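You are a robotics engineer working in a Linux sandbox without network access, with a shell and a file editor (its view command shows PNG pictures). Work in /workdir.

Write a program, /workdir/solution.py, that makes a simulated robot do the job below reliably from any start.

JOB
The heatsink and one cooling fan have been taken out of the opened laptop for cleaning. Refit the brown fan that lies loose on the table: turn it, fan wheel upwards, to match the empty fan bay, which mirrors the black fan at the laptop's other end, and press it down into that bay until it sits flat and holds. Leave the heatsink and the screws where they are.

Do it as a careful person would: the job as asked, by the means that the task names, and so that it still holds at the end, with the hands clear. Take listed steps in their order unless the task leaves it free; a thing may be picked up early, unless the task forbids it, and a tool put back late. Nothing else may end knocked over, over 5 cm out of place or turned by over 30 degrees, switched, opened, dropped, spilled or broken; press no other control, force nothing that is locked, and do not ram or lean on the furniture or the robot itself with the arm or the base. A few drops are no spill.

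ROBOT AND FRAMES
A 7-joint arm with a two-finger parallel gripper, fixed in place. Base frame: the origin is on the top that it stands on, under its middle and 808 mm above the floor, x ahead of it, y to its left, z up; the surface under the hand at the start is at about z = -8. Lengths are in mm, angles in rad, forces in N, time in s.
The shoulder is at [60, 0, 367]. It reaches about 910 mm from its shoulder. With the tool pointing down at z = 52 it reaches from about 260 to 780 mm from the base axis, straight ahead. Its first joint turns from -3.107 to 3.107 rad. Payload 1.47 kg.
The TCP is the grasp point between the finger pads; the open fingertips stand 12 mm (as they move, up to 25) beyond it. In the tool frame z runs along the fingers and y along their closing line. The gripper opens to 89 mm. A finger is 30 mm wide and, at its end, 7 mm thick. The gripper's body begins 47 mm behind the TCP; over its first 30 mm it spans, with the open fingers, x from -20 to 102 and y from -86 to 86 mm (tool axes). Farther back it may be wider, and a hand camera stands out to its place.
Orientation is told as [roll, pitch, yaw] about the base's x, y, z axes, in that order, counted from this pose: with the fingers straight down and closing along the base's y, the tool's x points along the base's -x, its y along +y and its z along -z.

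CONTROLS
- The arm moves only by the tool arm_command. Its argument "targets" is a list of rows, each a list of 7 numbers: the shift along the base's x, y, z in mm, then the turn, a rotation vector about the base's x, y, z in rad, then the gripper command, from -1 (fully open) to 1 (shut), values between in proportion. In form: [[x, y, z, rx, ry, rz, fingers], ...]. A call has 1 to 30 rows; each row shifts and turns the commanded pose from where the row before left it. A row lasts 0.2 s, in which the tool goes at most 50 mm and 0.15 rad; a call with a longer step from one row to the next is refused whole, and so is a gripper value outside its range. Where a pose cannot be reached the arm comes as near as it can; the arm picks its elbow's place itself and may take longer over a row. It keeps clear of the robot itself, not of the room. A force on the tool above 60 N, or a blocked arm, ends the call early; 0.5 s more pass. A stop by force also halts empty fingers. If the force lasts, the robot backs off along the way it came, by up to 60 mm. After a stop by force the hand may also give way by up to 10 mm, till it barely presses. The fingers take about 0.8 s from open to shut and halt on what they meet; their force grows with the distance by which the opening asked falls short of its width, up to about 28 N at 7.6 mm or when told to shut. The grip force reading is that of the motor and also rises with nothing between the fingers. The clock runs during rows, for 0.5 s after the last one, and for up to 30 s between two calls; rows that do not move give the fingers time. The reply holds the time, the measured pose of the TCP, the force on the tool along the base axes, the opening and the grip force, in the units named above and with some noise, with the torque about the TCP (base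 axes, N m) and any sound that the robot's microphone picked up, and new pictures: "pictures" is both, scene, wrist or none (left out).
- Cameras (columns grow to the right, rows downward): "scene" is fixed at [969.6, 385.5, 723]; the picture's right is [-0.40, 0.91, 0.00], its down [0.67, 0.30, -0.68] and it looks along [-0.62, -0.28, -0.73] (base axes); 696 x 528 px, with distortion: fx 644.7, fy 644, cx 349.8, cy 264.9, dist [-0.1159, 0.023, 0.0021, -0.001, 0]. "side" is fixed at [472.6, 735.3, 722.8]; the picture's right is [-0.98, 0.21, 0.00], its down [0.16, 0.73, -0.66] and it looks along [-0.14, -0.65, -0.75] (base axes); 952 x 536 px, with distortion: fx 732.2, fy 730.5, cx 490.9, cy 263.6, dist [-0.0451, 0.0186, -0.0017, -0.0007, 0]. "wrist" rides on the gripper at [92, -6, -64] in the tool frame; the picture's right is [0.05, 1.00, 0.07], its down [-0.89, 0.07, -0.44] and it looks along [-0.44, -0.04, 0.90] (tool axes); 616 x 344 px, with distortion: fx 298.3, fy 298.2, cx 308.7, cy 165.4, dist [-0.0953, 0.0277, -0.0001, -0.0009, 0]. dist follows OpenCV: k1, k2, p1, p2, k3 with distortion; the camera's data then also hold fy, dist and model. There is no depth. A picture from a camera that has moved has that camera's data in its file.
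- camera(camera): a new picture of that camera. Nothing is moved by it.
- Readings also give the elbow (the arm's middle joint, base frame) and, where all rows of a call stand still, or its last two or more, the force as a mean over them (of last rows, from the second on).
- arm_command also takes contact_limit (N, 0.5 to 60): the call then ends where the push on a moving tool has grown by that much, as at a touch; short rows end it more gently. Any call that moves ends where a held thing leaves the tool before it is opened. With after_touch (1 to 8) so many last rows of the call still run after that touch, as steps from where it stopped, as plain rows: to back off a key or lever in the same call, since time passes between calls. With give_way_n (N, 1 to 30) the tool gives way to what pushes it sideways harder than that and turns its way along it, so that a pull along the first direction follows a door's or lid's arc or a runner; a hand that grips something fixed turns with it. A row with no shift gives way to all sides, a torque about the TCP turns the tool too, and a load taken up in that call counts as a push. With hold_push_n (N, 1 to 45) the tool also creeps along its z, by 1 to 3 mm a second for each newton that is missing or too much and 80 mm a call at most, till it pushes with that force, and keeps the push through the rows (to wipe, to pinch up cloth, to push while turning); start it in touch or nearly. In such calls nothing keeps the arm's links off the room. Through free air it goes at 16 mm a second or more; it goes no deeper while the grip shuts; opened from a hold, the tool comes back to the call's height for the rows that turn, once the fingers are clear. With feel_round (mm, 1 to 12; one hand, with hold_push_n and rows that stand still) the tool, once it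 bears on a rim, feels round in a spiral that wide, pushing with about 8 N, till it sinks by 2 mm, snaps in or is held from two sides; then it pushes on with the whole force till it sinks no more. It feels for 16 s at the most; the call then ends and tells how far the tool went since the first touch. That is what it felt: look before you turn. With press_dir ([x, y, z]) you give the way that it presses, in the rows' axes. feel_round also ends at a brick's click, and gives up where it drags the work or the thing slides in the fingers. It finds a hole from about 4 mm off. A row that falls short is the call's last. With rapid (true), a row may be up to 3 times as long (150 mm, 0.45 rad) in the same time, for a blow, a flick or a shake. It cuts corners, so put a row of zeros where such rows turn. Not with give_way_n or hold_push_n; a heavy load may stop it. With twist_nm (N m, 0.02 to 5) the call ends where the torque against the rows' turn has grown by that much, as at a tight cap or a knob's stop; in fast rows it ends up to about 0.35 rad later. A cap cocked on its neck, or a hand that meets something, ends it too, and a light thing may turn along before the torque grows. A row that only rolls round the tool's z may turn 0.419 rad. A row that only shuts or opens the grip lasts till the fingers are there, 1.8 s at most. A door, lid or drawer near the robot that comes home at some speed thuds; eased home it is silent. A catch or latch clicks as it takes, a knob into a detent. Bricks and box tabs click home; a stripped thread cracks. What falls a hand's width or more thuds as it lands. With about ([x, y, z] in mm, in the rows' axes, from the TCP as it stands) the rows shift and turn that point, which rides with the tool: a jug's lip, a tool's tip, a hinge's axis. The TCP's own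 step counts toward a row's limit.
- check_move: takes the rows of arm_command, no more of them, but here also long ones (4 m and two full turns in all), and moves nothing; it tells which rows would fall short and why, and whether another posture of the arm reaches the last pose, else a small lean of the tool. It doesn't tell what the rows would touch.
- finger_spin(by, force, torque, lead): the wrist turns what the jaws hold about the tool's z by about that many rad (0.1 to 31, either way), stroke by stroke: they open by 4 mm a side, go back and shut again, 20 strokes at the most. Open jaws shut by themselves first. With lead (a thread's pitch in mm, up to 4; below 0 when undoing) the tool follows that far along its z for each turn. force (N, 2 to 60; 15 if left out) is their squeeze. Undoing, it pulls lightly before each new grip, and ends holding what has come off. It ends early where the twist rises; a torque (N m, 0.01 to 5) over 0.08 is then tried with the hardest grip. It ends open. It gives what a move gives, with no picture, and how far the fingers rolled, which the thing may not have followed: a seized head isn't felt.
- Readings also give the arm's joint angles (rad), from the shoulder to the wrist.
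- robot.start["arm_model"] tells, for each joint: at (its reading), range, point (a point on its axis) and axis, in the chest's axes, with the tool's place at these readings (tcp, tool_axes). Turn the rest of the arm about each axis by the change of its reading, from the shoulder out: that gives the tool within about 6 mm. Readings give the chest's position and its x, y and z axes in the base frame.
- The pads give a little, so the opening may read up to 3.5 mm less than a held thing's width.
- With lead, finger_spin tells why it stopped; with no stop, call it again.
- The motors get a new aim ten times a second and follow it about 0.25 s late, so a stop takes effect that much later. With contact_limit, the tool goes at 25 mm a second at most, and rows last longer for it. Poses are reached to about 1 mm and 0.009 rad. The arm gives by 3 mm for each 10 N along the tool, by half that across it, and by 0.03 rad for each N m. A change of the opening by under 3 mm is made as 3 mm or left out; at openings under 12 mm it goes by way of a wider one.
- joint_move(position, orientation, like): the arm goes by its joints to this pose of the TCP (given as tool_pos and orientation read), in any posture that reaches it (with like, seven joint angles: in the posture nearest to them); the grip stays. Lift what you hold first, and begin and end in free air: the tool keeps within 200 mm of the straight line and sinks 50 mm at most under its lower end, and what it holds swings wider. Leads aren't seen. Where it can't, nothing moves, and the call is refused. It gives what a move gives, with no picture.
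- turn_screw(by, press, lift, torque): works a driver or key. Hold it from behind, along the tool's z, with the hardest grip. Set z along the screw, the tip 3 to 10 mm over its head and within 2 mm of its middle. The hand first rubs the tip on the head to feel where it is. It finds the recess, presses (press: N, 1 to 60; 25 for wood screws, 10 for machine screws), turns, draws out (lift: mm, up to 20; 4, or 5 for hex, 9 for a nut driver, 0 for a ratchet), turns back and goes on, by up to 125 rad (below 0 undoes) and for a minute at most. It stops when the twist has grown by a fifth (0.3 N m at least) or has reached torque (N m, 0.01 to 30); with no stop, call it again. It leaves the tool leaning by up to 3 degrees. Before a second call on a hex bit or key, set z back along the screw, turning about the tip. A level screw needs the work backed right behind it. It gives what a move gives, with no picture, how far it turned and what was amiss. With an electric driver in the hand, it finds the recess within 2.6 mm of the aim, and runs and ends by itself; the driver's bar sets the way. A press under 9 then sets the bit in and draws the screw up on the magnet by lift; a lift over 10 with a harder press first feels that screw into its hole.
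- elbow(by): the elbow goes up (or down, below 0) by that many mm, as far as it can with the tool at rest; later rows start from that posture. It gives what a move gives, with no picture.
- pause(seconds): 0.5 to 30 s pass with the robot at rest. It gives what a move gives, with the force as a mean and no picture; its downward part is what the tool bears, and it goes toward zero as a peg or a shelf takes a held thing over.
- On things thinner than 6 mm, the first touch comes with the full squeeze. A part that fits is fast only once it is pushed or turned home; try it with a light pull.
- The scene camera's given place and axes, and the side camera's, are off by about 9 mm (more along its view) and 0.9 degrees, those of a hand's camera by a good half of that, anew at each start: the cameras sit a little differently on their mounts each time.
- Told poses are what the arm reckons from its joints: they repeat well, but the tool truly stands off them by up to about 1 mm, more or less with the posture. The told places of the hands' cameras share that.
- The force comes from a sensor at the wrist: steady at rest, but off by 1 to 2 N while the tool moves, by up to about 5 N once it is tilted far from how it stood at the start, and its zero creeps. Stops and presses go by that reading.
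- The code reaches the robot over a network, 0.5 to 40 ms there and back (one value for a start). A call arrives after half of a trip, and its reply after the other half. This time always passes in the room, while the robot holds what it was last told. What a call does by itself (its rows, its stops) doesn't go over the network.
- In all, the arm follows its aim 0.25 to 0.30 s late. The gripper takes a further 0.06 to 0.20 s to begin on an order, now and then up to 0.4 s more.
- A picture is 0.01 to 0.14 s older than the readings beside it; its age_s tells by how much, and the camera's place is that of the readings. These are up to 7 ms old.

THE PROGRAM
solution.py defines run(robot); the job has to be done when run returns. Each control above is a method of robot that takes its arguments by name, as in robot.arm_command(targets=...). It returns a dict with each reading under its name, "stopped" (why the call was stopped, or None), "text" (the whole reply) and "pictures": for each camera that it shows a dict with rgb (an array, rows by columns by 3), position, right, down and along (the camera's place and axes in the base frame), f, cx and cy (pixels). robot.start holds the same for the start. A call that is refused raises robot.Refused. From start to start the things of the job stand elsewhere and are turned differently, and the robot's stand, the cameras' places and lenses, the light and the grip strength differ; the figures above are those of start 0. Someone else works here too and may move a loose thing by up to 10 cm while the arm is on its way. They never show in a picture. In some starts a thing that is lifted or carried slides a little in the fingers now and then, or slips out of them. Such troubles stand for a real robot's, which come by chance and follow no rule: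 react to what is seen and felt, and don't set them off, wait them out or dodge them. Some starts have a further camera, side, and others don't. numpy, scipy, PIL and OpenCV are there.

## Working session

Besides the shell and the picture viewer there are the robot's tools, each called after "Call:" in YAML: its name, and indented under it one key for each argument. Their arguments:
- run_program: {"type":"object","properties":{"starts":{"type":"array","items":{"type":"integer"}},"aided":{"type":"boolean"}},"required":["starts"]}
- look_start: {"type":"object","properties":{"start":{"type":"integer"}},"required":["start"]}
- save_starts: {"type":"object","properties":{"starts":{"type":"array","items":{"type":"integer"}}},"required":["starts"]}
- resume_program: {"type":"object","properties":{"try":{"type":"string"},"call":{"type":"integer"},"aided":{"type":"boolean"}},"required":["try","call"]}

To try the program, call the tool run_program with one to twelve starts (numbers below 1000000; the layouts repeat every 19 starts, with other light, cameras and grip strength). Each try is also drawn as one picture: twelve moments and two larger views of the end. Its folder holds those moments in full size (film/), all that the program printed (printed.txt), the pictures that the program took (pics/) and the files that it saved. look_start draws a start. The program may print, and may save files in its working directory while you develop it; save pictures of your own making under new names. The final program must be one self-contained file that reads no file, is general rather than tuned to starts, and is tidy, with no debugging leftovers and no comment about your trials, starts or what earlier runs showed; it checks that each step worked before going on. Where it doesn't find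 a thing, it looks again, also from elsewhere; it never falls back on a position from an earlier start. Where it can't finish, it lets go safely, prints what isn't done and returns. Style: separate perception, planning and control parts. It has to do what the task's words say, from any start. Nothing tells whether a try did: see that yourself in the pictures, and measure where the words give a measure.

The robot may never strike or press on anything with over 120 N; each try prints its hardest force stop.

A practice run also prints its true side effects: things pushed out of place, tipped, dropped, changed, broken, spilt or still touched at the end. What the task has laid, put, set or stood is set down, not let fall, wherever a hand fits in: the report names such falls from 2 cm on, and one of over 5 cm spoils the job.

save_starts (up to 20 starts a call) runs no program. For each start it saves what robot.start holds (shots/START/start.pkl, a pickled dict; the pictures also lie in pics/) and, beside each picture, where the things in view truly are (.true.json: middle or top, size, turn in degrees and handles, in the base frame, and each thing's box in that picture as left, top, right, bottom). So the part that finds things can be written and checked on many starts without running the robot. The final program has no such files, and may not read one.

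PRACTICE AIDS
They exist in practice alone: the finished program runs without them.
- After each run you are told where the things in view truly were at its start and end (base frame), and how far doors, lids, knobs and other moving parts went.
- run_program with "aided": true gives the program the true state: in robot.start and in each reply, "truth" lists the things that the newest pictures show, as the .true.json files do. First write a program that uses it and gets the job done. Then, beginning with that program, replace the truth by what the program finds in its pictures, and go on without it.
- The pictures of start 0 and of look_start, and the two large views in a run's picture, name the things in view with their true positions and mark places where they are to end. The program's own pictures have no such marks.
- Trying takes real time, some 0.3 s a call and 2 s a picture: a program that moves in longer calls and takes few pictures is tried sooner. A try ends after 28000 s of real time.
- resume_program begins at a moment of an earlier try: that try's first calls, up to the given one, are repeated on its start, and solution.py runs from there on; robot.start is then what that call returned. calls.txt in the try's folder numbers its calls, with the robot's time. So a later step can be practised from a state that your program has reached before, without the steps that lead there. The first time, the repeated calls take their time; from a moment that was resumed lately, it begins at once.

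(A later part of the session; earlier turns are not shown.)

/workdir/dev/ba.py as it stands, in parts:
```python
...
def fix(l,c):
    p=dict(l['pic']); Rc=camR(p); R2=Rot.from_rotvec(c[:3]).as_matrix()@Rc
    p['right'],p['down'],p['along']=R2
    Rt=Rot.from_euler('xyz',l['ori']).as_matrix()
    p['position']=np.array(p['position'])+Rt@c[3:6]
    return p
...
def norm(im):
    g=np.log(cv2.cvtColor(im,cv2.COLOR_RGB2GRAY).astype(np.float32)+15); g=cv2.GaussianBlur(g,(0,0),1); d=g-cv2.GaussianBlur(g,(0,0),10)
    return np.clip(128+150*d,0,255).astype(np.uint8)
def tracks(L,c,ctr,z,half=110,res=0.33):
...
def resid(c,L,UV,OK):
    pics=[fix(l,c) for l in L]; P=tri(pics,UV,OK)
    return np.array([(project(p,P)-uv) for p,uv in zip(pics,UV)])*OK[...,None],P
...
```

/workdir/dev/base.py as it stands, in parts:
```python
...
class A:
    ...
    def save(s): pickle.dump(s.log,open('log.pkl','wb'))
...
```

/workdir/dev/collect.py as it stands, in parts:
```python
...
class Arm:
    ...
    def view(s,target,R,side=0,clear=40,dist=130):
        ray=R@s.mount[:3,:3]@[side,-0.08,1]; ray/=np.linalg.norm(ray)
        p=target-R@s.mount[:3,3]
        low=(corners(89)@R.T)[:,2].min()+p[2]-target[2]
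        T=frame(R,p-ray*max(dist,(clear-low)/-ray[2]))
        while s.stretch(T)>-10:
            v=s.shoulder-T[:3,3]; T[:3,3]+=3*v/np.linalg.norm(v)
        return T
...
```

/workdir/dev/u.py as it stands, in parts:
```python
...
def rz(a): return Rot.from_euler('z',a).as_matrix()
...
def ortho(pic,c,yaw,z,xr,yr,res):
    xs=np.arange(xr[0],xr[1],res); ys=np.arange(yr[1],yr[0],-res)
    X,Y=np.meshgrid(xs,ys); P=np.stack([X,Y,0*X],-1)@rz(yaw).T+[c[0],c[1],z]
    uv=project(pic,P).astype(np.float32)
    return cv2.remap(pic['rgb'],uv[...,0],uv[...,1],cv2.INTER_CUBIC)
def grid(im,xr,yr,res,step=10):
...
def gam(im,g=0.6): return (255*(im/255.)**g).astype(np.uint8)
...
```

```bash
cd /workdir/dev && cat > ba6.py <<'E'
from ba import *
def calib6(L,ctr,z):
    c=np.zeros(6)
    for it in range(3):
        UV,OK=tracks(L,c,ctr,z)
        for j in range(2):
            s=least_squares(lambda x:resid(x,L,UV,OK)[0][OK].ravel(),c,loss='soft_l1',f_scale=0.3,x_scale=[.01]*3+[1]*3)
            c=s.x; r,P=resid(c,L,UV,OK); k=np.abs(r).max((0,2))<1.5; UV=UV[:,k];OK=OK[:,k]
        r,P=resid(c,L,UV,OK); z=np.median(P[:,2])
    print(c.round(4),OK.sum(1),'rms',np.sqrt((r[OK]**2).mean()).round(3),'z',np.percentile(P[:,2],[25,50,75]).round(2),ctr[2])
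    return c
if __name__=='__main__':
    C={}
    for d in ['009_start8','010_start9','010_start10','010_start11','010_start13']:
        L=pickle.load(open(f'../runs/{d}/log.pkl','rb')); t=L[0]['T']['opened laptop']
        ctr=np.array(t['centre'])+rz(np.radians(t['yaw']))@[-100,-30,0]
        C[d]=calib6([l for l in L if l['tag'] in('bay','bay1')],ctr,ctr[2])
    pickle.dump(C,open('C.pkl','wb'))
    d='010_start11'; L=pickle.load(open(f'../runs/{d}/log.pkl','rb')); t=L[0]['T']['opened laptop']; yaw=np.radians(t['yaw'])
    ctr=np.array(t['centre'])+rz(yaw)@[-117.9,-26.3,0]
    xr,yr,res=(-75,310),(-110,165),0.21
    O=[];W=[]
    for l in L:
        if l['tag'] not in ('bay','bay1','lap','high'): continue
        p=fix(l,C[d]); O.append(ortho(p,ctr,yaw,ctr[2]-0.5,xr,yr,res).astype(float))
        m=np.zeros((344,616),np.float32); m[2:215,2:-2]=1; m[:-2,260:370]=1; m[:2]=0
        m=np.minimum(cv2.distanceTransform(m.astype(np.uint8),2,3),100)**3*(1e-5 if l['tag']=='high' else 1)
        W.append(np.maximum(0,ortho(dict(p,rgb=m),ctr,yaw,ctr[2]-0.5,xr,yr,res))[...,None])
    M=sum(o*w for o,w in zip(O,W))/(sum(W)+1e-6)
    save('a',grid(gam(M),xr,yr,res,10))
E
python3 ba6.py
```

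```text
[ 3.000e-04 -2.800e-03  7.600e-03  2.190e-01  1.029e+00 -5.809e+00] [352 191 266 265 275 237 215 255 202] rms 0.369 z [3.08 3.58 4.48] 4.0
[ 1.4000e-03 -1.1700e-02 -1.0100e-02  2.4490e-01 -2.6213e+00  6.2100e-02] [364 243 278 270 326 265 283 177] rms 0.356 z [5.59 6.3  7.24] 6.0
[ 4.0000e-03 -8.8000e-03 -7.5000e-03  5.7114e+00 -7.5210e+00 -1.1431e+00] [335 172 287 268 254 132 184 235] rms 0.252 z [5.36 5.81 6.45] 7.0
[-1.1600e-02  9.0000e-04  4.2000e-03  1.4290e-01 -4.0210e-01  2.5382e+00] [369 157 254 263 300 159 251 264] rms 0.29 z [4.48 5.03 6.05] 6.0
[-3.00000e-03  5.30000e-03  9.50000e-03 -1.20528e+01  1.01900e-01
  7.84900e+00] [279 128 218 198 231 122 164 209] rms 0.266 z [7.31 7.79 8.67] 8.0
```

View /workdir/pics/a.png

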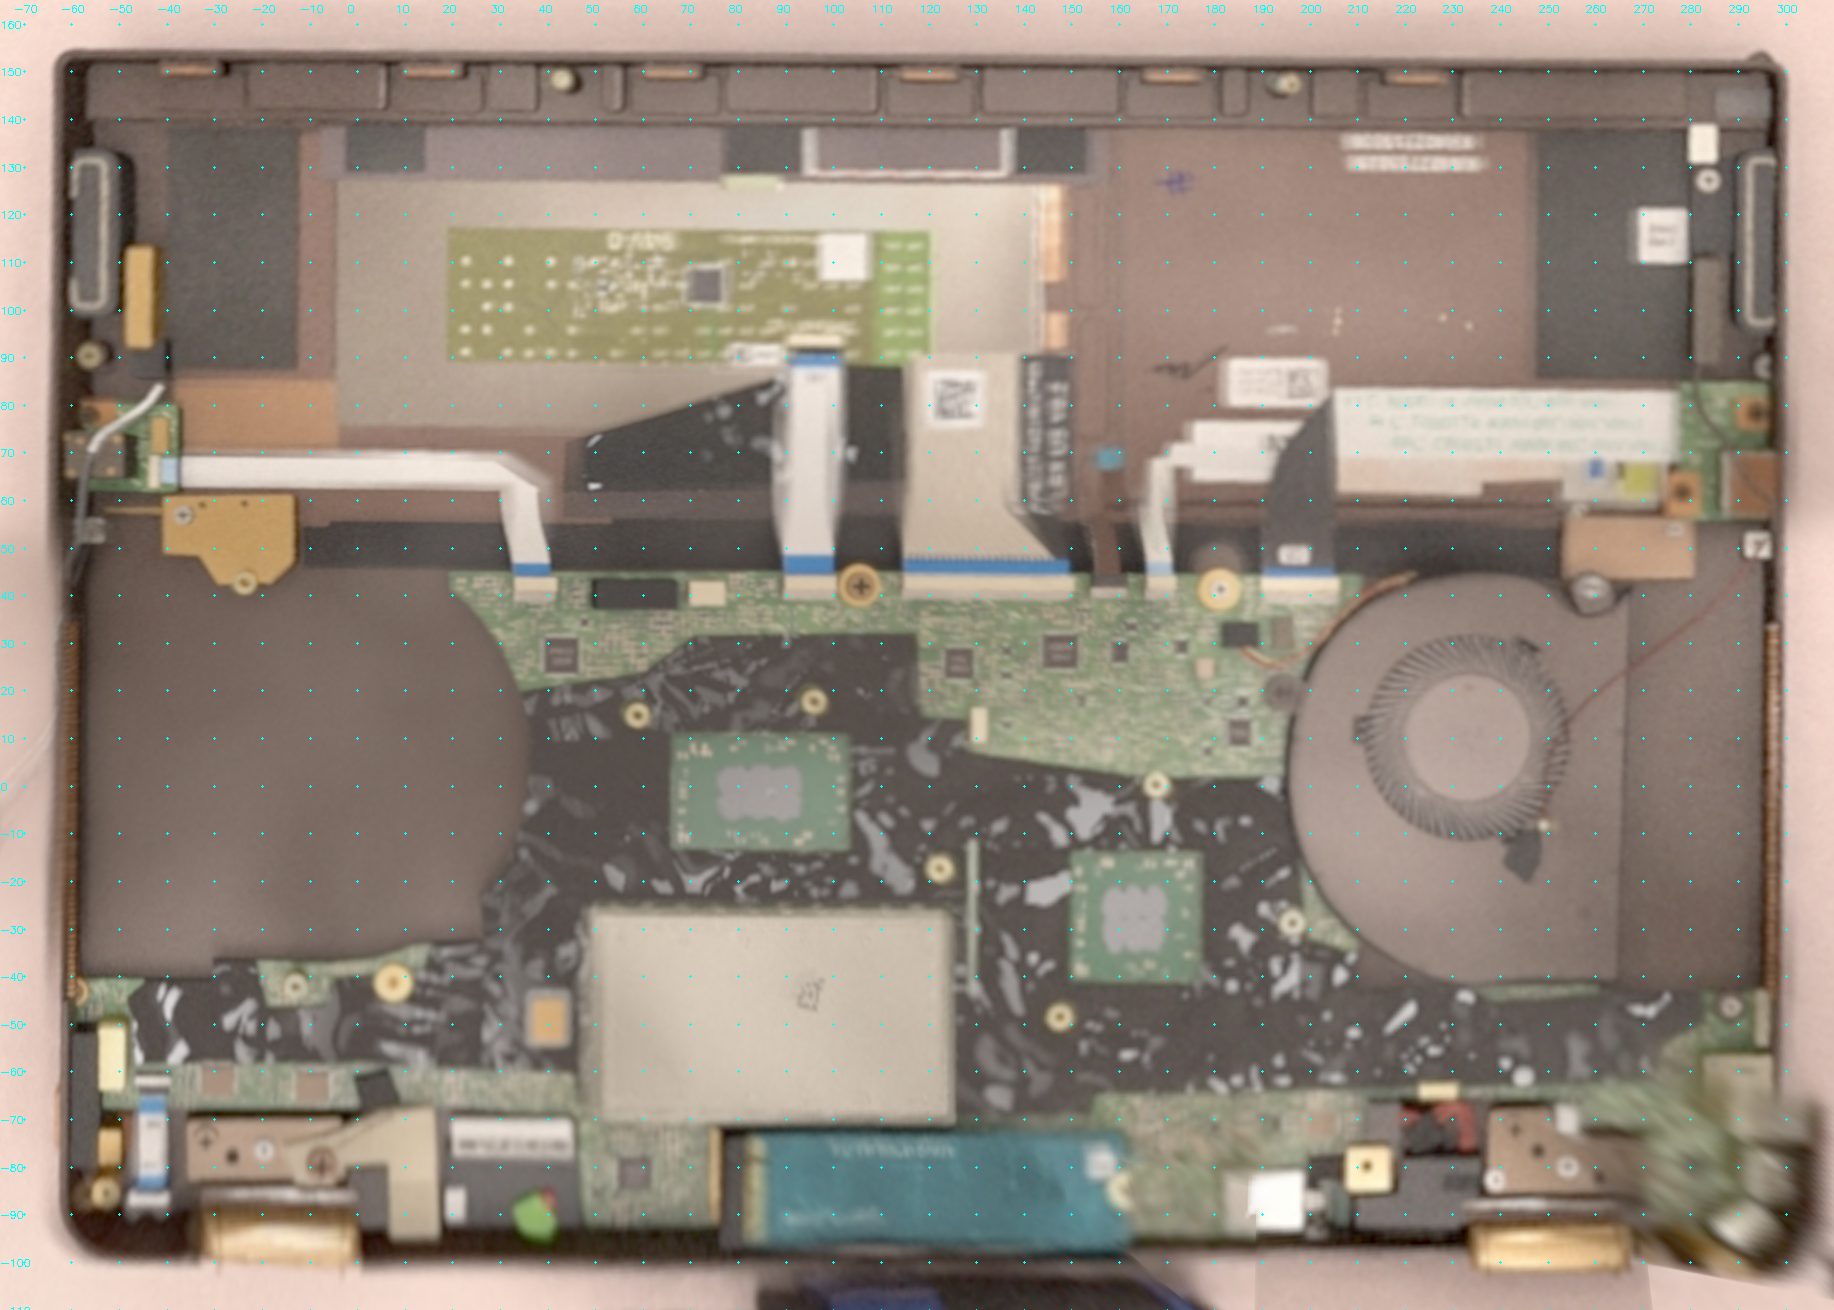

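```bash
mkdir -p /workdir/dev/parts && cd /workdir/dev && cat > parts/1_geometry.py <<'E'
"""Refit the loose brown fan into the empty fan bay of the opened laptop.

Lengths are in mm, angles in rad, forces in N. A pose is a 4 x 4 matrix in the base frame.
"""
from dataclasses import dataclass, replace

import cv2
import numpy as np
from scipy import fft
from scipy.interpolate import CubicSpline
from scipy.optimize import least_squares
from scipy.spatial.transform import Rotation


class Trouble(Exception):
    """A step could not be done; the message says which."""


# ======================================================================================
# Geometry
# ======================================================================================

def wrap(angle):
    return (angle + np.pi) % (2 * np.pi) - np.pi


def heading(vector):
    return np.arctan2(vector[1], vector[0])


def unit(vectors):
    return vectors / np.linalg.norm(vectors, axis=-1, keepdims=True)


def turn(x=0.0, y=0.0, z=0.0):
    """The matrix of a rotation vector."""
    return Rotation.from_rotvec([x, y, z]).as_matrix()


def rotation_vector(matrix):
    return Rotation.from_matrix(matrix).as_rotvec()


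def frame(axes=np.eye(3), at=(0, 0, 0)):
    pose = np.eye(4)
    pose[:3, :3], pose[:3, 3] = axes, at
    return pose


def small_move(numbers):
    """The pose given by a shift and a rotation vector."""
    return frame(turn(*numbers[3:6]), numbers[:3])


def relative(origin, pose):
    return np.linalg.inv(origin) @ pose


def place(pose, points):
    return np.asarray(points, float) @ pose[:3, :3].T + pose[:3, 3]


def raised(pose, by):
    return frame(at=(0, 0, by)) @ pose


def levelled(pose):
    return frame(turn(z=heading(pose[:3, 0])), pose[:3, 3])


def tilt(pose):
    return np.arccos(np.clip(pose[2, 2], -1, 1))


E
cat > parts/3_perception.py <<'E'
# ======================================================================================
# Perception
# ======================================================================================

class Picture:
    """A camera's picture with its projection; `free` marks the pixels that nothing hides."""

    def __init__(self, data):
        axes = Rotation.from_matrix(np.array([data["right"], data["down"], data["along"]]).T)
        self.told_pose = frame(axes.as_matrix(), data["position"])
        self.pose = self.told_pose
        self.focal = np.array([data["f"], data.get("fy", data["f"])])
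        self.centre = np.array([data["cx"], data["cy"]])
        self.distortion = data.get("dist", np.zeros(5))
        grey = cv2.cvtColor(np.asarray(data["rgb"], np.float32), cv2.COLOR_RGB2GRAY)
        self.shade = cv2.GaussianBlur(np.log(grey + 20), (0, 0), 0.6)
        self.free = np.zeros(grey.shape, np.uint8)
        self.free[3:-3, 3:-3] = 1

    def project(self, points, pose=None):
        pose = self.pose if pose is None else pose
        local = (points - pose[:3, 3]) @ pose[:3, :3]
        depth = np.maximum(local[..., 2], 1.0)
        x, y = np.clip(local[..., 0] / depth, -3, 3), np.clip(local[..., 1] / depth, -3, 3)
        k1, k2, p1, p2, k3 = self.distortion
        r2 = np.minimum(x * x + y * y, 2.5)
        radial = 1 + r2 * (k1 + r2 * (k2 + r2 * k3))
        bent = [x * radial + 2 * p1 * x * y + p2 * (r2 + 2 * x * x),
                y * radial + 2 * p2 * x * y + p1 * (r2 + 2 * y * y)]
        return np.stack(bent, -1) * self.focal + self.centre

    def hide(self, corners):
        """Leave out what lies behind a convex body."""
        hull = cv2.convexHull(self.project(corners).astype(np.int32))
        cv2.fillConvexPoly(self.free, hull, 0)

    def shows(self, pixels):
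        rows, columns = self.free.shape
        index = np.clip(np.rint(pixels), 0, [columns - 1, rows - 1]).astype(int)
        return self.free[index[..., 1], index[..., 0]] > 0

    def sample(self, pixels, blur=0.0):
        shade = cv2.GaussianBlur(self.shade, (0, 0), blur) if blur > 0.5 else self.shade
        return cv2.remap(shade, pixels.astype(np.float32), None, cv2.INTER_CUBIC,
                         borderMode=cv2.BORDER_REPLICATE)

    def pixels_per_mm(self, point):
        return self.focal[0] / np.linalg.norm(point - self.pose[:3, 3])


@dataclass(frozen=True)
class Sighting:
    """Where a thing is, its size against its drawing, and the share of its edges found."""
    pose: np.ndarray
    size: float = 1.0
    support: float = 0.0

    def place(self, points):
        return place(self.pose, self.size * np.asarray(points, float))


def search(picture, edges, middle, radius, cell, yaws, sizes=(1.0,), count=3):
    """Rough sightings of a flat thing at the height of `middle`, the likeliest first.

    The picture is redrawn from above and its edge directions are correlated with the thing's.
    """
    half = int((radius + max(sizes) * np.linalg.norm(edges.points, axis=1).max()) / cell) + 2
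    side = fft.next_fast_len(2 * half)
    offsets = np.stack(np.meshgrid(*[(np.arange(side) - half) * cell] * 2, [0]), -1)[:, :, 0]
    pixels = picture.project(middle + offsets)
    shade = picture.sample(pixels, 0.4 * cell * picture.pixels_per_mm(middle))
    down, across = np.gradient(cv2.GaussianBlur(shade, (0, 0), 0.8))
    slope = (across + 1j * down) * picture.shows(pixels)
    strength = np.abs(slope) / (np.abs(slope) + 0.04)
    order = 1 if edges.sided else 2
    field = fft.fft2((strength * np.exp(1j * order * np.angle(slope))).astype(np.complex64))

    trials = [(yaw, size) for yaw in yaws for size in sizes]
    best, choice = np.full((side, side), -1.0, np.float32), np.zeros((side, side), int)
    for index, (yaw, size) in enumerate(trials):
        cells = np.rint(edges.points @ turn(z=yaw).T * size / cell).astype(int)
        normals = heading(edges.tangents.T) + yaw + np.pi / 2
        stencil = np.zeros((side, side), np.complex64)
        np.add.at(stencil, (cells[:, 1], cells[:, 0]), np.exp(1j * order * normals))
        score = fft.ifft2(field * np.conj(fft.fft2(stencil))).real
        choice[score > best] = index
        best = np.maximum(best, score)

    best[np.linalg.norm(offsets, axis=-1) > radius] = -np.inf
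    found = []
    for _ in range(count):
        peak = np.unravel_index(np.argmax(best), best.shape)
        yaw, size = trials[choice[peak]]
        found.append(Sighting(frame(turn(z=yaw), middle + offsets[peak]), size,
                              best[peak] / len(edges.points)))
        best[np.linalg.norm(offsets - offsets[peak], axis=-1) < 10 * cell] = -np.inf
    return found


def match_edges(picture, edges, sighting, reach):
    """Seek each expected edge point across its edge, up to `reach` mm to either side.

    Gives the points found, their pixels, their normals, and how many were in view.
    """
    pixels = picture.project(sighting.place(edges.points))
    shown = picture.shows(pixels)
    points, pixels = edges.points[shown], pixels[shown]
    if not len(points):
        return points, pixels, pixels, 0
    along = unit(picture.project(sighting.place(points + edges.tangents[shown])) - pixels)
    normals = along[:, ::-1] * [1, -1]
    span = max(2.0, np.ceil(reach * picture.pixels_per_mm(sighting.pose[:3, 3])))
    steps = np.arange(-span - 0.5, span + 0.6, 0.5)
    line = pixels[:, None] + steps[:, None] * normals[:, None]
    profile = np.mean([picture.sample(line + k * along[:, None]) for k in (-1.5, 0, 1.5)], 0)
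    slope = np.gradient(profile, 0.5, axis=1)
    slope = slope if edges.sided else np.abs(slope)
    before, here, after = slope[:, :-2], slope[:, 1:-1], slope[:, 2:]
    merit = np.sqrt(np.abs(here)) * np.exp(-0.7 * (steps[1:-1] / span) ** 2)
    merit *= (here > before) & (here >= after) & (here > 0.02)
    rows = np.flatnonzero(merit.max(axis=1) > 0)
    peak = rows, merit[rows].argmax(axis=1)
    bend = before[peak] - 2 * here[peak] + after[peak]
    shift = steps[1:-1][peak[1]] + 0.25 * (before[peak] - after[peak]) / np.minimum(bend, -1e-9)
    return points[rows], pixels[rows] + shift[:, None] * normals[rows], normals[rows], len(points)


def fit(pictures, edges, guess, freedom, reaches, calibrate=False):
    """Refine a sighting until the thing's edges lie on those in the pictures.

    `freedom` tells how far the guess may be off: shift (3), turn (3) and size. With `calibrate`
    the error of the camera's mount is solved for too, and the pictures' poses are set right.
    """
    freedom = np.r_[freedom, MOUNT_FREEDOM if calibrate else []]
    mount_error = relative(pictures[0].told_pose, pictures[0].pose)

    def unpack(unknowns):
        change = unknowns * freedom
        poses = [picture.told_pose @ mount_error @ small_move(change[7:]) if calibrate
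                 else picture.pose for picture in pictures]
        return Sighting(guess.pose @ small_move(change), guess.size * np.exp(change[6])), poses

    def misses(unknowns):
        sighting, poses = unpack(unknowns)
        return np.concatenate([
            np.sum((picture.project(sighting.place(points), pose) - pixels) * normals, axis=1)
            for picture, pose, (points, pixels, normals, _) in zip(pictures, poses, matches)])

    unknowns, sighting = np.zeros(len(freedom)), guess
    for reach in reaches:
        matches = [match_edges(picture, edges, sighting, reach) for picture in pictures]
        spread = max(0.4, 0.3 * reach * pictures[-1].pixels_per_mm(guess.pose[:3, 3]))
        for _ in range(2):
            weights = 1 / np.sqrt(1 + (misses(unknowns) / spread) ** 2)
            unknowns = least_squares(lambda u: np.r_[weights * misses(u), 2 * spread * u],
                                     unknowns, max_nfev=3).x
        sighting, poses = unpack(unknowns)
        for picture, pose in zip(pictures, poses):
            picture.pose = pose
    in_view = max(sum(match[3] for match in matches), 0.3 * len(edges.points) * len(pictures))
    return replace(sighting, support=np.sum(np.abs(misses(unknowns)) < 0.8) / in_view)


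E
cat > outline.py <<'E'
from ba import *
from scipy.ndimage import map_coordinates, gaussian_filter1d
L=pickle.load(open('../runs/004_start0/log.pkl','rb'))
c=np.array([-2.5e-3,-6.2e-3,6.3e-3,-4.28,1.81,10.4])
xr,yr,res=(-45,45),(-52,52),0.1
F=[l for l in L if l['tag']=='fan']
O=[ortho(fix(l,c),[392,349],np.radians(-132+0.85),-2.2,xr,yr,res) for l in F[:3]]
C=pickle.load(open('C.pkl','rb')); d='009_start8'; L=pickle.load(open(f'../runs/{d}/log.pkl','rb'))
F=[l for l in L if l['tag']=='fan']; t=F[0]['T']['brown cooling fan']
O2=[ortho(fix(l,C[d]),t['centre'],np.radians(t['yaw']),-2.2,xr,yr,res) for l in F]
save('a',np.hstack([grid(gam(np.mean(O,0)),xr,yr,res,5),grid(gam(np.mean(O2,0),1),xr,yr,res,5)]))
E
python3 outline.py
```

```text
(no output)
```

View /workdir/pics/a.png

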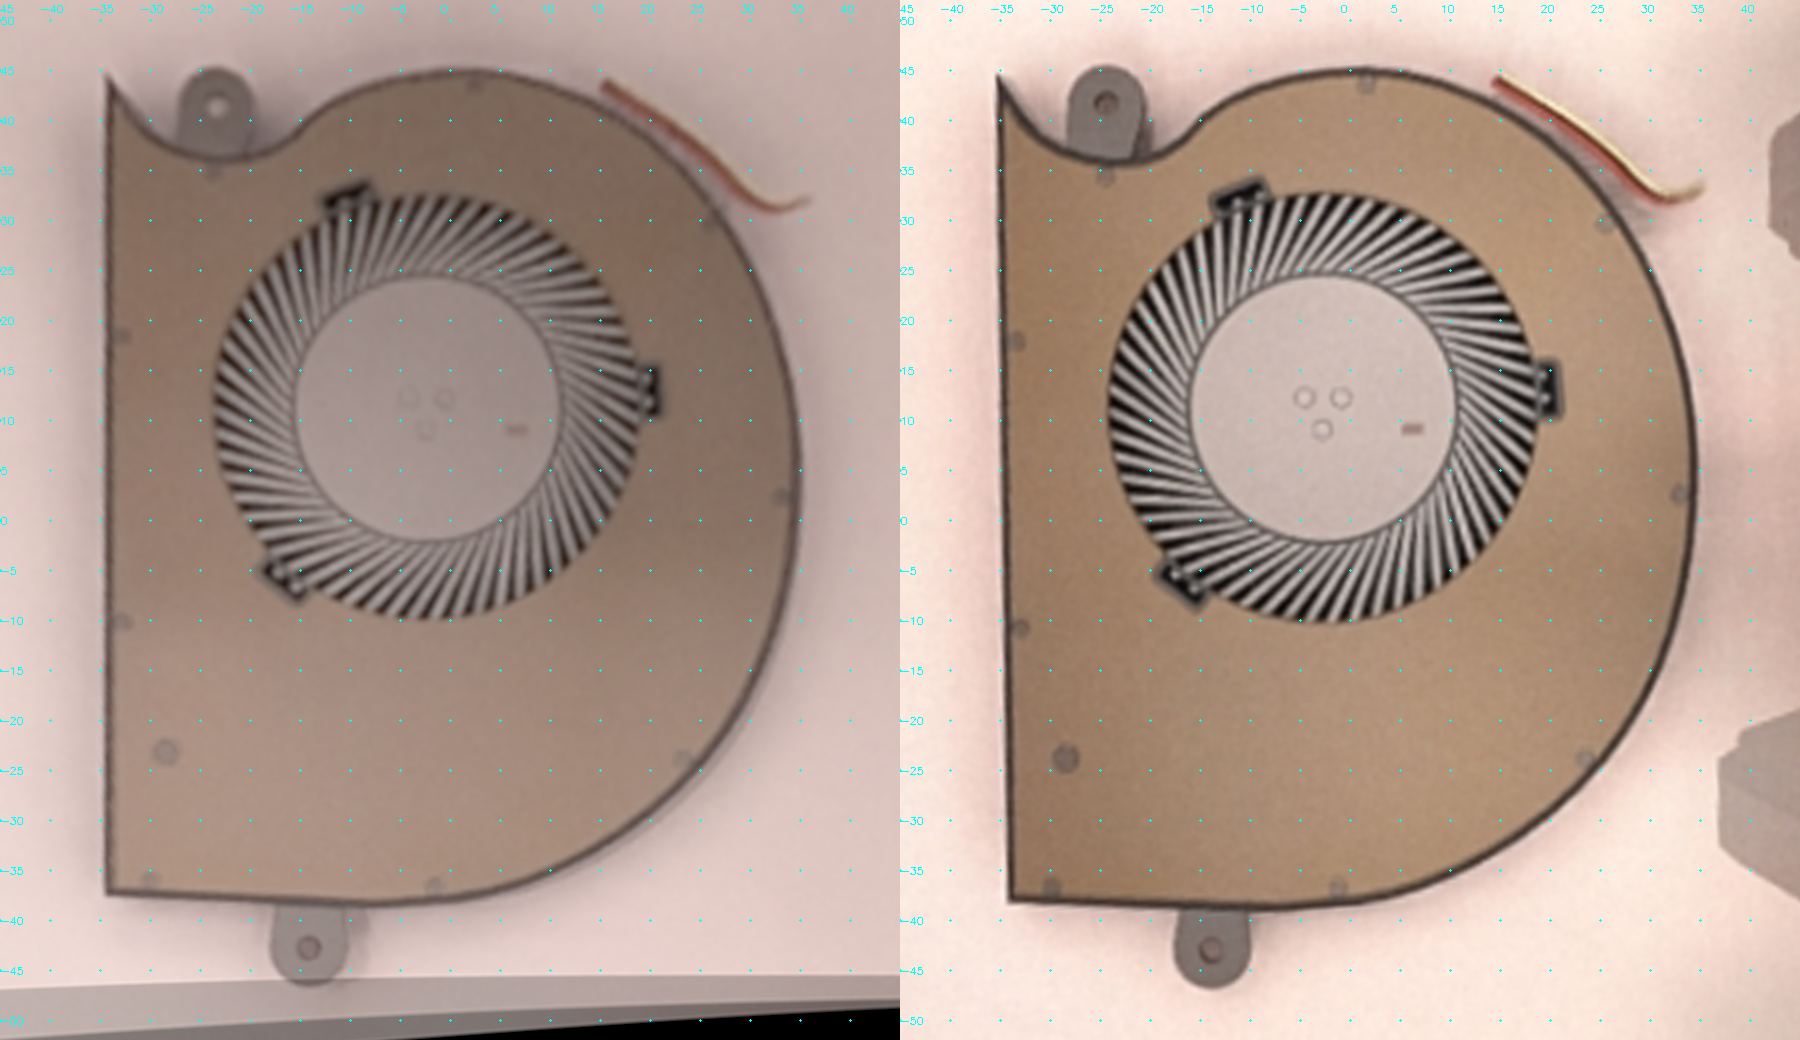

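```bash
cd /workdir; ls dev dev/parts runs shots | head -120; cat dev/parts/1_geometry.py; cat dev/parts/3_perception.py
```

```text
dev:
C.pkl
ba.py
ba6.py
base.py
collect.py
last.py
mos.py
mos2.py
outline.py
parts
u.py

dev/parts:
1_geometry.py
3_perception.py

runs:
002_start0
003_start0
004_start0
005_start0
006_start0
007_start0
009_start13
009_start8
010_start10
010_start11
010_start13
010_start9

shots:
0
1
10
1000
1001
1002
1003
11
12
13
14
15
16
17
18
19
2
21
27
28
29
3
32
4
46
47
5
50004
50005
50006
6
7
8
9
999990
999991
999992
999993
999994
"""Refit the loose brown fan into the empty fan bay of the opened laptop.

Lengths are in mm, angles in rad, forces in N. A pose is a 4 x 4 matrix in the base frame.
"""
from dataclasses import dataclass, replace

import cv2
import numpy as np
from scipy import fft
from scipy.interpolate import CubicSpline
from scipy.optimize import least_squares
from scipy.spatial.transform import Rotation


class Trouble(Exception):
    """A step could not be done; the message says which."""


# ======================================================================================
# Geometry
# ======================================================================================

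def wrap(angle):
    return (angle + np.pi) % (2 * np.pi) - np.pi


def heading(vector):
    return np.arctan2(vector[1], vector[0])


def unit(vectors):
    return vectors / np.linalg.norm(vectors, axis=-1, keepdims=True)


def turn(x=0.0, y=0.0, z=0.0):
    """The matrix of a rotation vector."""
    return Rotation.from_rotvec([x, y, z]).as_matrix()


def rotation_vector(matrix):
    return Rotation.from_matrix(matrix).as_rotvec()


def frame(axes=np.eye(3), at=(0, 0, 0)):
    pose = np.eye(4)
    pose[:3, :3], pose[:3, 3] = axes, at
    return pose


def small_move(numbers):
    """The pose given by a shift and a rotation vector."""
    return frame(turn(*numbers[3:6]), numbers[:3])


def relative(origin, pose):
    return np.linalg.inv(origin) @ pose


def place(pose, points):
    return np.asarray(points, float) @ pose[:3, :3].T + pose[:3, 3]


def raised(pose, by):
    return frame(at=(0, 0, by)) @ pose


def levelled(pose):
    return frame(turn(z=heading(pose[:3, 0])), pose[:3, 3])


def tilt(pose):
    return np.arccos(np.clip(pose[2, 2], -1, 1))


# ======================================================================================
# Perception
# ======================================================================================

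class Picture:
    """A camera's picture with its projection; `free` marks the pixels that nothing hides."""

    def __init__(self, data):
        axes = Rotation.from_matrix(np.array([data["right"], data["down"], data["along"]]).T)
        self.told_pose = frame(axes.as_matrix(), data["position"])
        self.pose = self.told_pose
        self.focal = np.array([data["f"], data.get("fy", data["f"])])
        self.centre = np.array([data["cx"], data["cy"]])
        self.distortion = data.get("dist", np.zeros(5))
        grey = cv2.cvtColor(np.asarray(data["rgb"], np.float32), cv2.COLOR_RGB2GRAY)
        self.shade = cv2.GaussianBlur(np.log(grey + 20), (0, 0), 0.6)
        self.free = np.zeros(grey.shape, np.uint8)
        self.free[3:-3, 3:-3] = 1

    def project(self, points, pose=None):
        pose = self.pose if pose is None else pose
        local = (points - pose[:3, 3]) @ pose[:3, :3]
        depth = np.maximum(local[..., 2], 1.0)
        x, y = np.clip(local[..., 0] / depth, -3, 3), np.clip(local[..., 1] / depth, -3, 3)
        k1, k2, p1, p2, k3 = self.distortion
        r2 = np.minimum(x * x + y * y, 2.5)
        radial = 1 + r2 * (k1 + r2 * (k2 + r2 * k3))
        bent = [x * radial + 2 * p1 * x * y + p2 * (r2 + 2 * x * x),
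                y * radial + 2 * p2 * x * y + p1 * (r2 + 2 * y * y)]
        return np.stack(bent, -1) * self.focal + self.centre

    def hide(self, corners):
        """Leave out what lies behind a convex body."""
        hull = cv2.convexHull(self.project(corners).astype(np.int32))
        cv2.fillConvexPoly(self.free, hull, 0)

    def shows(self, pixels):
        rows, columns = self.free.shape
        index = np.clip(np.rint(pixels), 0, [columns - 1, rows - 1]).astype(int)
        return self.free[index[..., 1], index[..., 0]] > 0

    def sample(self, pixels, blur=0.0):
        shade = cv2.GaussianBlur(self.shade, (0, 0), blur) if blur > 0.5 else self.shade
        return cv2.remap(shade, pixels.astype(np.float32), None, cv2.INTER_CUBIC,
                         borderMode=cv2.BORDER_REPLICATE)

    def pixels_per_mm(self, point):
        return self.focal[0] / np.linalg.norm(point - self.pose[:3, 3])


@dataclass(frozen=True)
class Sighting:
    """Where a thing is, its size against its drawing, and the share of its edges found."""
    pose: np.ndarray
    size: float = 1.0
    support: float = 0.0

    def place(self, points):
        return place(self.pose, self.size * np.asarray(points, float))


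def search(picture, edges, middle, radius, cell, yaws, sizes=(1.0,), count=3):
    """Rough sightings of a flat thing at the height of `middle`, the likeliest first.

    The picture is redrawn from above and its edge directions are correlated with the thing's.
    """
    half = int((radius + max(sizes) * np.linalg.norm(edges.points, axis=1).max()) / cell) + 2
    side = fft.next_fast_len(2 * half)
    offsets = np.stack(np.meshgrid(*[(np.arange(side) - half) * cell] * 2, [0]), -1)[:, :, 0]
    pixels = picture.project(middle + offsets)
    shade = picture.sample(pixels, 0.4 * cell * picture.pixels_per_mm(middle))
    down, across = np.gradient(cv2.GaussianBlur(shade, (0, 0), 0.8))
    slope = (across + 1j * down) * picture.shows(pixels)
    strength = np.abs(slope) / (np.abs(slope) + 0.04)
    order = 1 if edges.sided else 2
    field = fft.fft2((strength * np.exp(1j * order * np.angle(slope))).astype(np.complex64))

    trials = [(yaw, size) for yaw in yaws for size in sizes]
    best, choice = np.full((side, side), -1.0, np.float32), np.zeros((side, side), int)
    for index, (yaw, size) in enumerate(trials):
        cells = np.rint(edges.points @ turn(z=yaw).T * size / cell).astype(int)
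        normals = heading(edges.tangents.T) + yaw + np.pi / 2
        stencil = np.zeros((side, side), np.complex64)
        np.add.at(stencil, (cells[:, 1], cells[:, 0]), np.exp(1j * order * normals))
        score = fft.ifft2(field * np.conj(fft.fft2(stencil))).real
        choice[score > best] = index
        best = np.maximum(best, score)

    best[np.linalg.norm(offsets, axis=-1) > radius] = -np.inf
    found = []
    for _ in range(count):
        peak = np.unravel_index(np.argmax(best), best.shape)
        yaw, size = trials[choice[peak]]
        found.append(Sighting(frame(turn(z=yaw), middle + offsets[peak]), size,
                              best[peak] / len(edges.points)))
        best[np.linalg.norm(offsets - offsets[peak], axis=-1) < 10 * cell] = -np.inf
    return found


def match_edges(picture, edges, sighting, reach):
    """Seek each expected edge point across its edge, up to `reach` mm to either side.

    Gives the points found, their pixels, their normals, and how many were in view.
    """
    pixels = picture.project(sighting.place(edges.points))
    shown = picture.shows(pixels)
    points, pixels = edges.points[shown], pixels[shown]
    if not len(points):
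        return points, pixels, pixels, 0
    along = unit(picture.project(sighting.place(points + edges.tangents[shown])) - pixels)
    normals = along[:, ::-1] * [1, -1]
    span = max(2.0, np.ceil(reach * picture.pixels_per_mm(sighting.pose[:3, 3])))
    steps = np.arange(-span - 0.5, span + 0.6, 0.5)
    line = pixels[:, None] + steps[:, None] * normals[:, None]
    profile = np.mean([picture.sample(line + k * along[:, None]) for k in (-1.5, 0, 1.5)], 0)
    slope = np.gradient(profile, 0.5, axis=1)
    slope = slope if edges.sided else np.abs(slope)
    before, here, after = slope[:, :-2], slope[:, 1:-1], slope[:, 2:]
    merit = np.sqrt(np.abs(here)) * np.exp(-0.7 * (steps[1:-1] / span) ** 2)
    merit *= (here > before) & (here >= after) & (here > 0.02)
    rows = np.flatnonzero(merit.max(axis=1) > 0)
    peak = rows, merit[rows].argmax(axis=1)
    bend = before[peak] - 2 * here[peak] + after[peak]
    shift = steps[1:-1][peak[1]] + 0.25 * (before[peak] - after[peak]) / np.minimum(bend, -1e-9)
    return points[rows], pixels[rows] + shift[:, None] * normals[rows], normals[rows], len(points)


def fit(pictures, edges, guess, freedom, reaches, calibrate=False):
    """Refine a sighting until the thing's edges lie on those in the pictures.

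    `freedom` tells how far the guess may be off: shift (3), turn (3) and size. With `calibrate`
    the error of the camera's mount is solved for too, and the pictures' poses are set right.
    """
    freedom = np.r_[freedom, MOUNT_FREEDOM if calibrate else []]
    mount_error = relative(pictures[0].told_pose, pictures[0].pose)

    def unpack(unknowns):
        change = unknowns * freedom
        poses = [picture.told_pose @ mount_error @ small_move(change[7:]) if calibrate
                 else picture.pose for picture in pictures]
        return Sighting(guess.pose @ small_move(change), guess.size * np.exp(change[6])), poses

    def misses(unknowns):
        sighting, poses = unpack(unknowns)
        return np.concatenate([
            np.sum((picture.project(sighting.place(points), pose) - pixels) * normals, axis=1)
            for picture, pose, (points, pixels, normals, _) in zip(pictures, poses, matches)])

    unknowns, sighting = np.zeros(len(freedom)), guess
    for reach in reaches:
        matches = [match_edges(picture, edges, sighting, reach) for picture in pictures]
        spread = max(0.4, 0.3 * reach * pictures[-1].pixels_per_mm(guess.pose[:3, 3]))
        for _ in range(2):
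            weights = 1 / np.sqrt(1 + (misses(unknowns) / spread) ** 2)
            unknowns = least_squares(lambda u: np.r_[weights * misses(u), 2 * spread * u],
                                     unknowns, max_nfev=3).x
        sighting, poses = unpack(unknowns)
        for picture, pose in zip(pictures, poses):
            picture.pose = pose
    in_view = max(sum(match[3] for match in matches), 0.3 * len(edges.points) * len(pictures))
    return replace(sighting, support=np.sum(np.abs(misses(unknowns)) < 0.8) / in_view)
```

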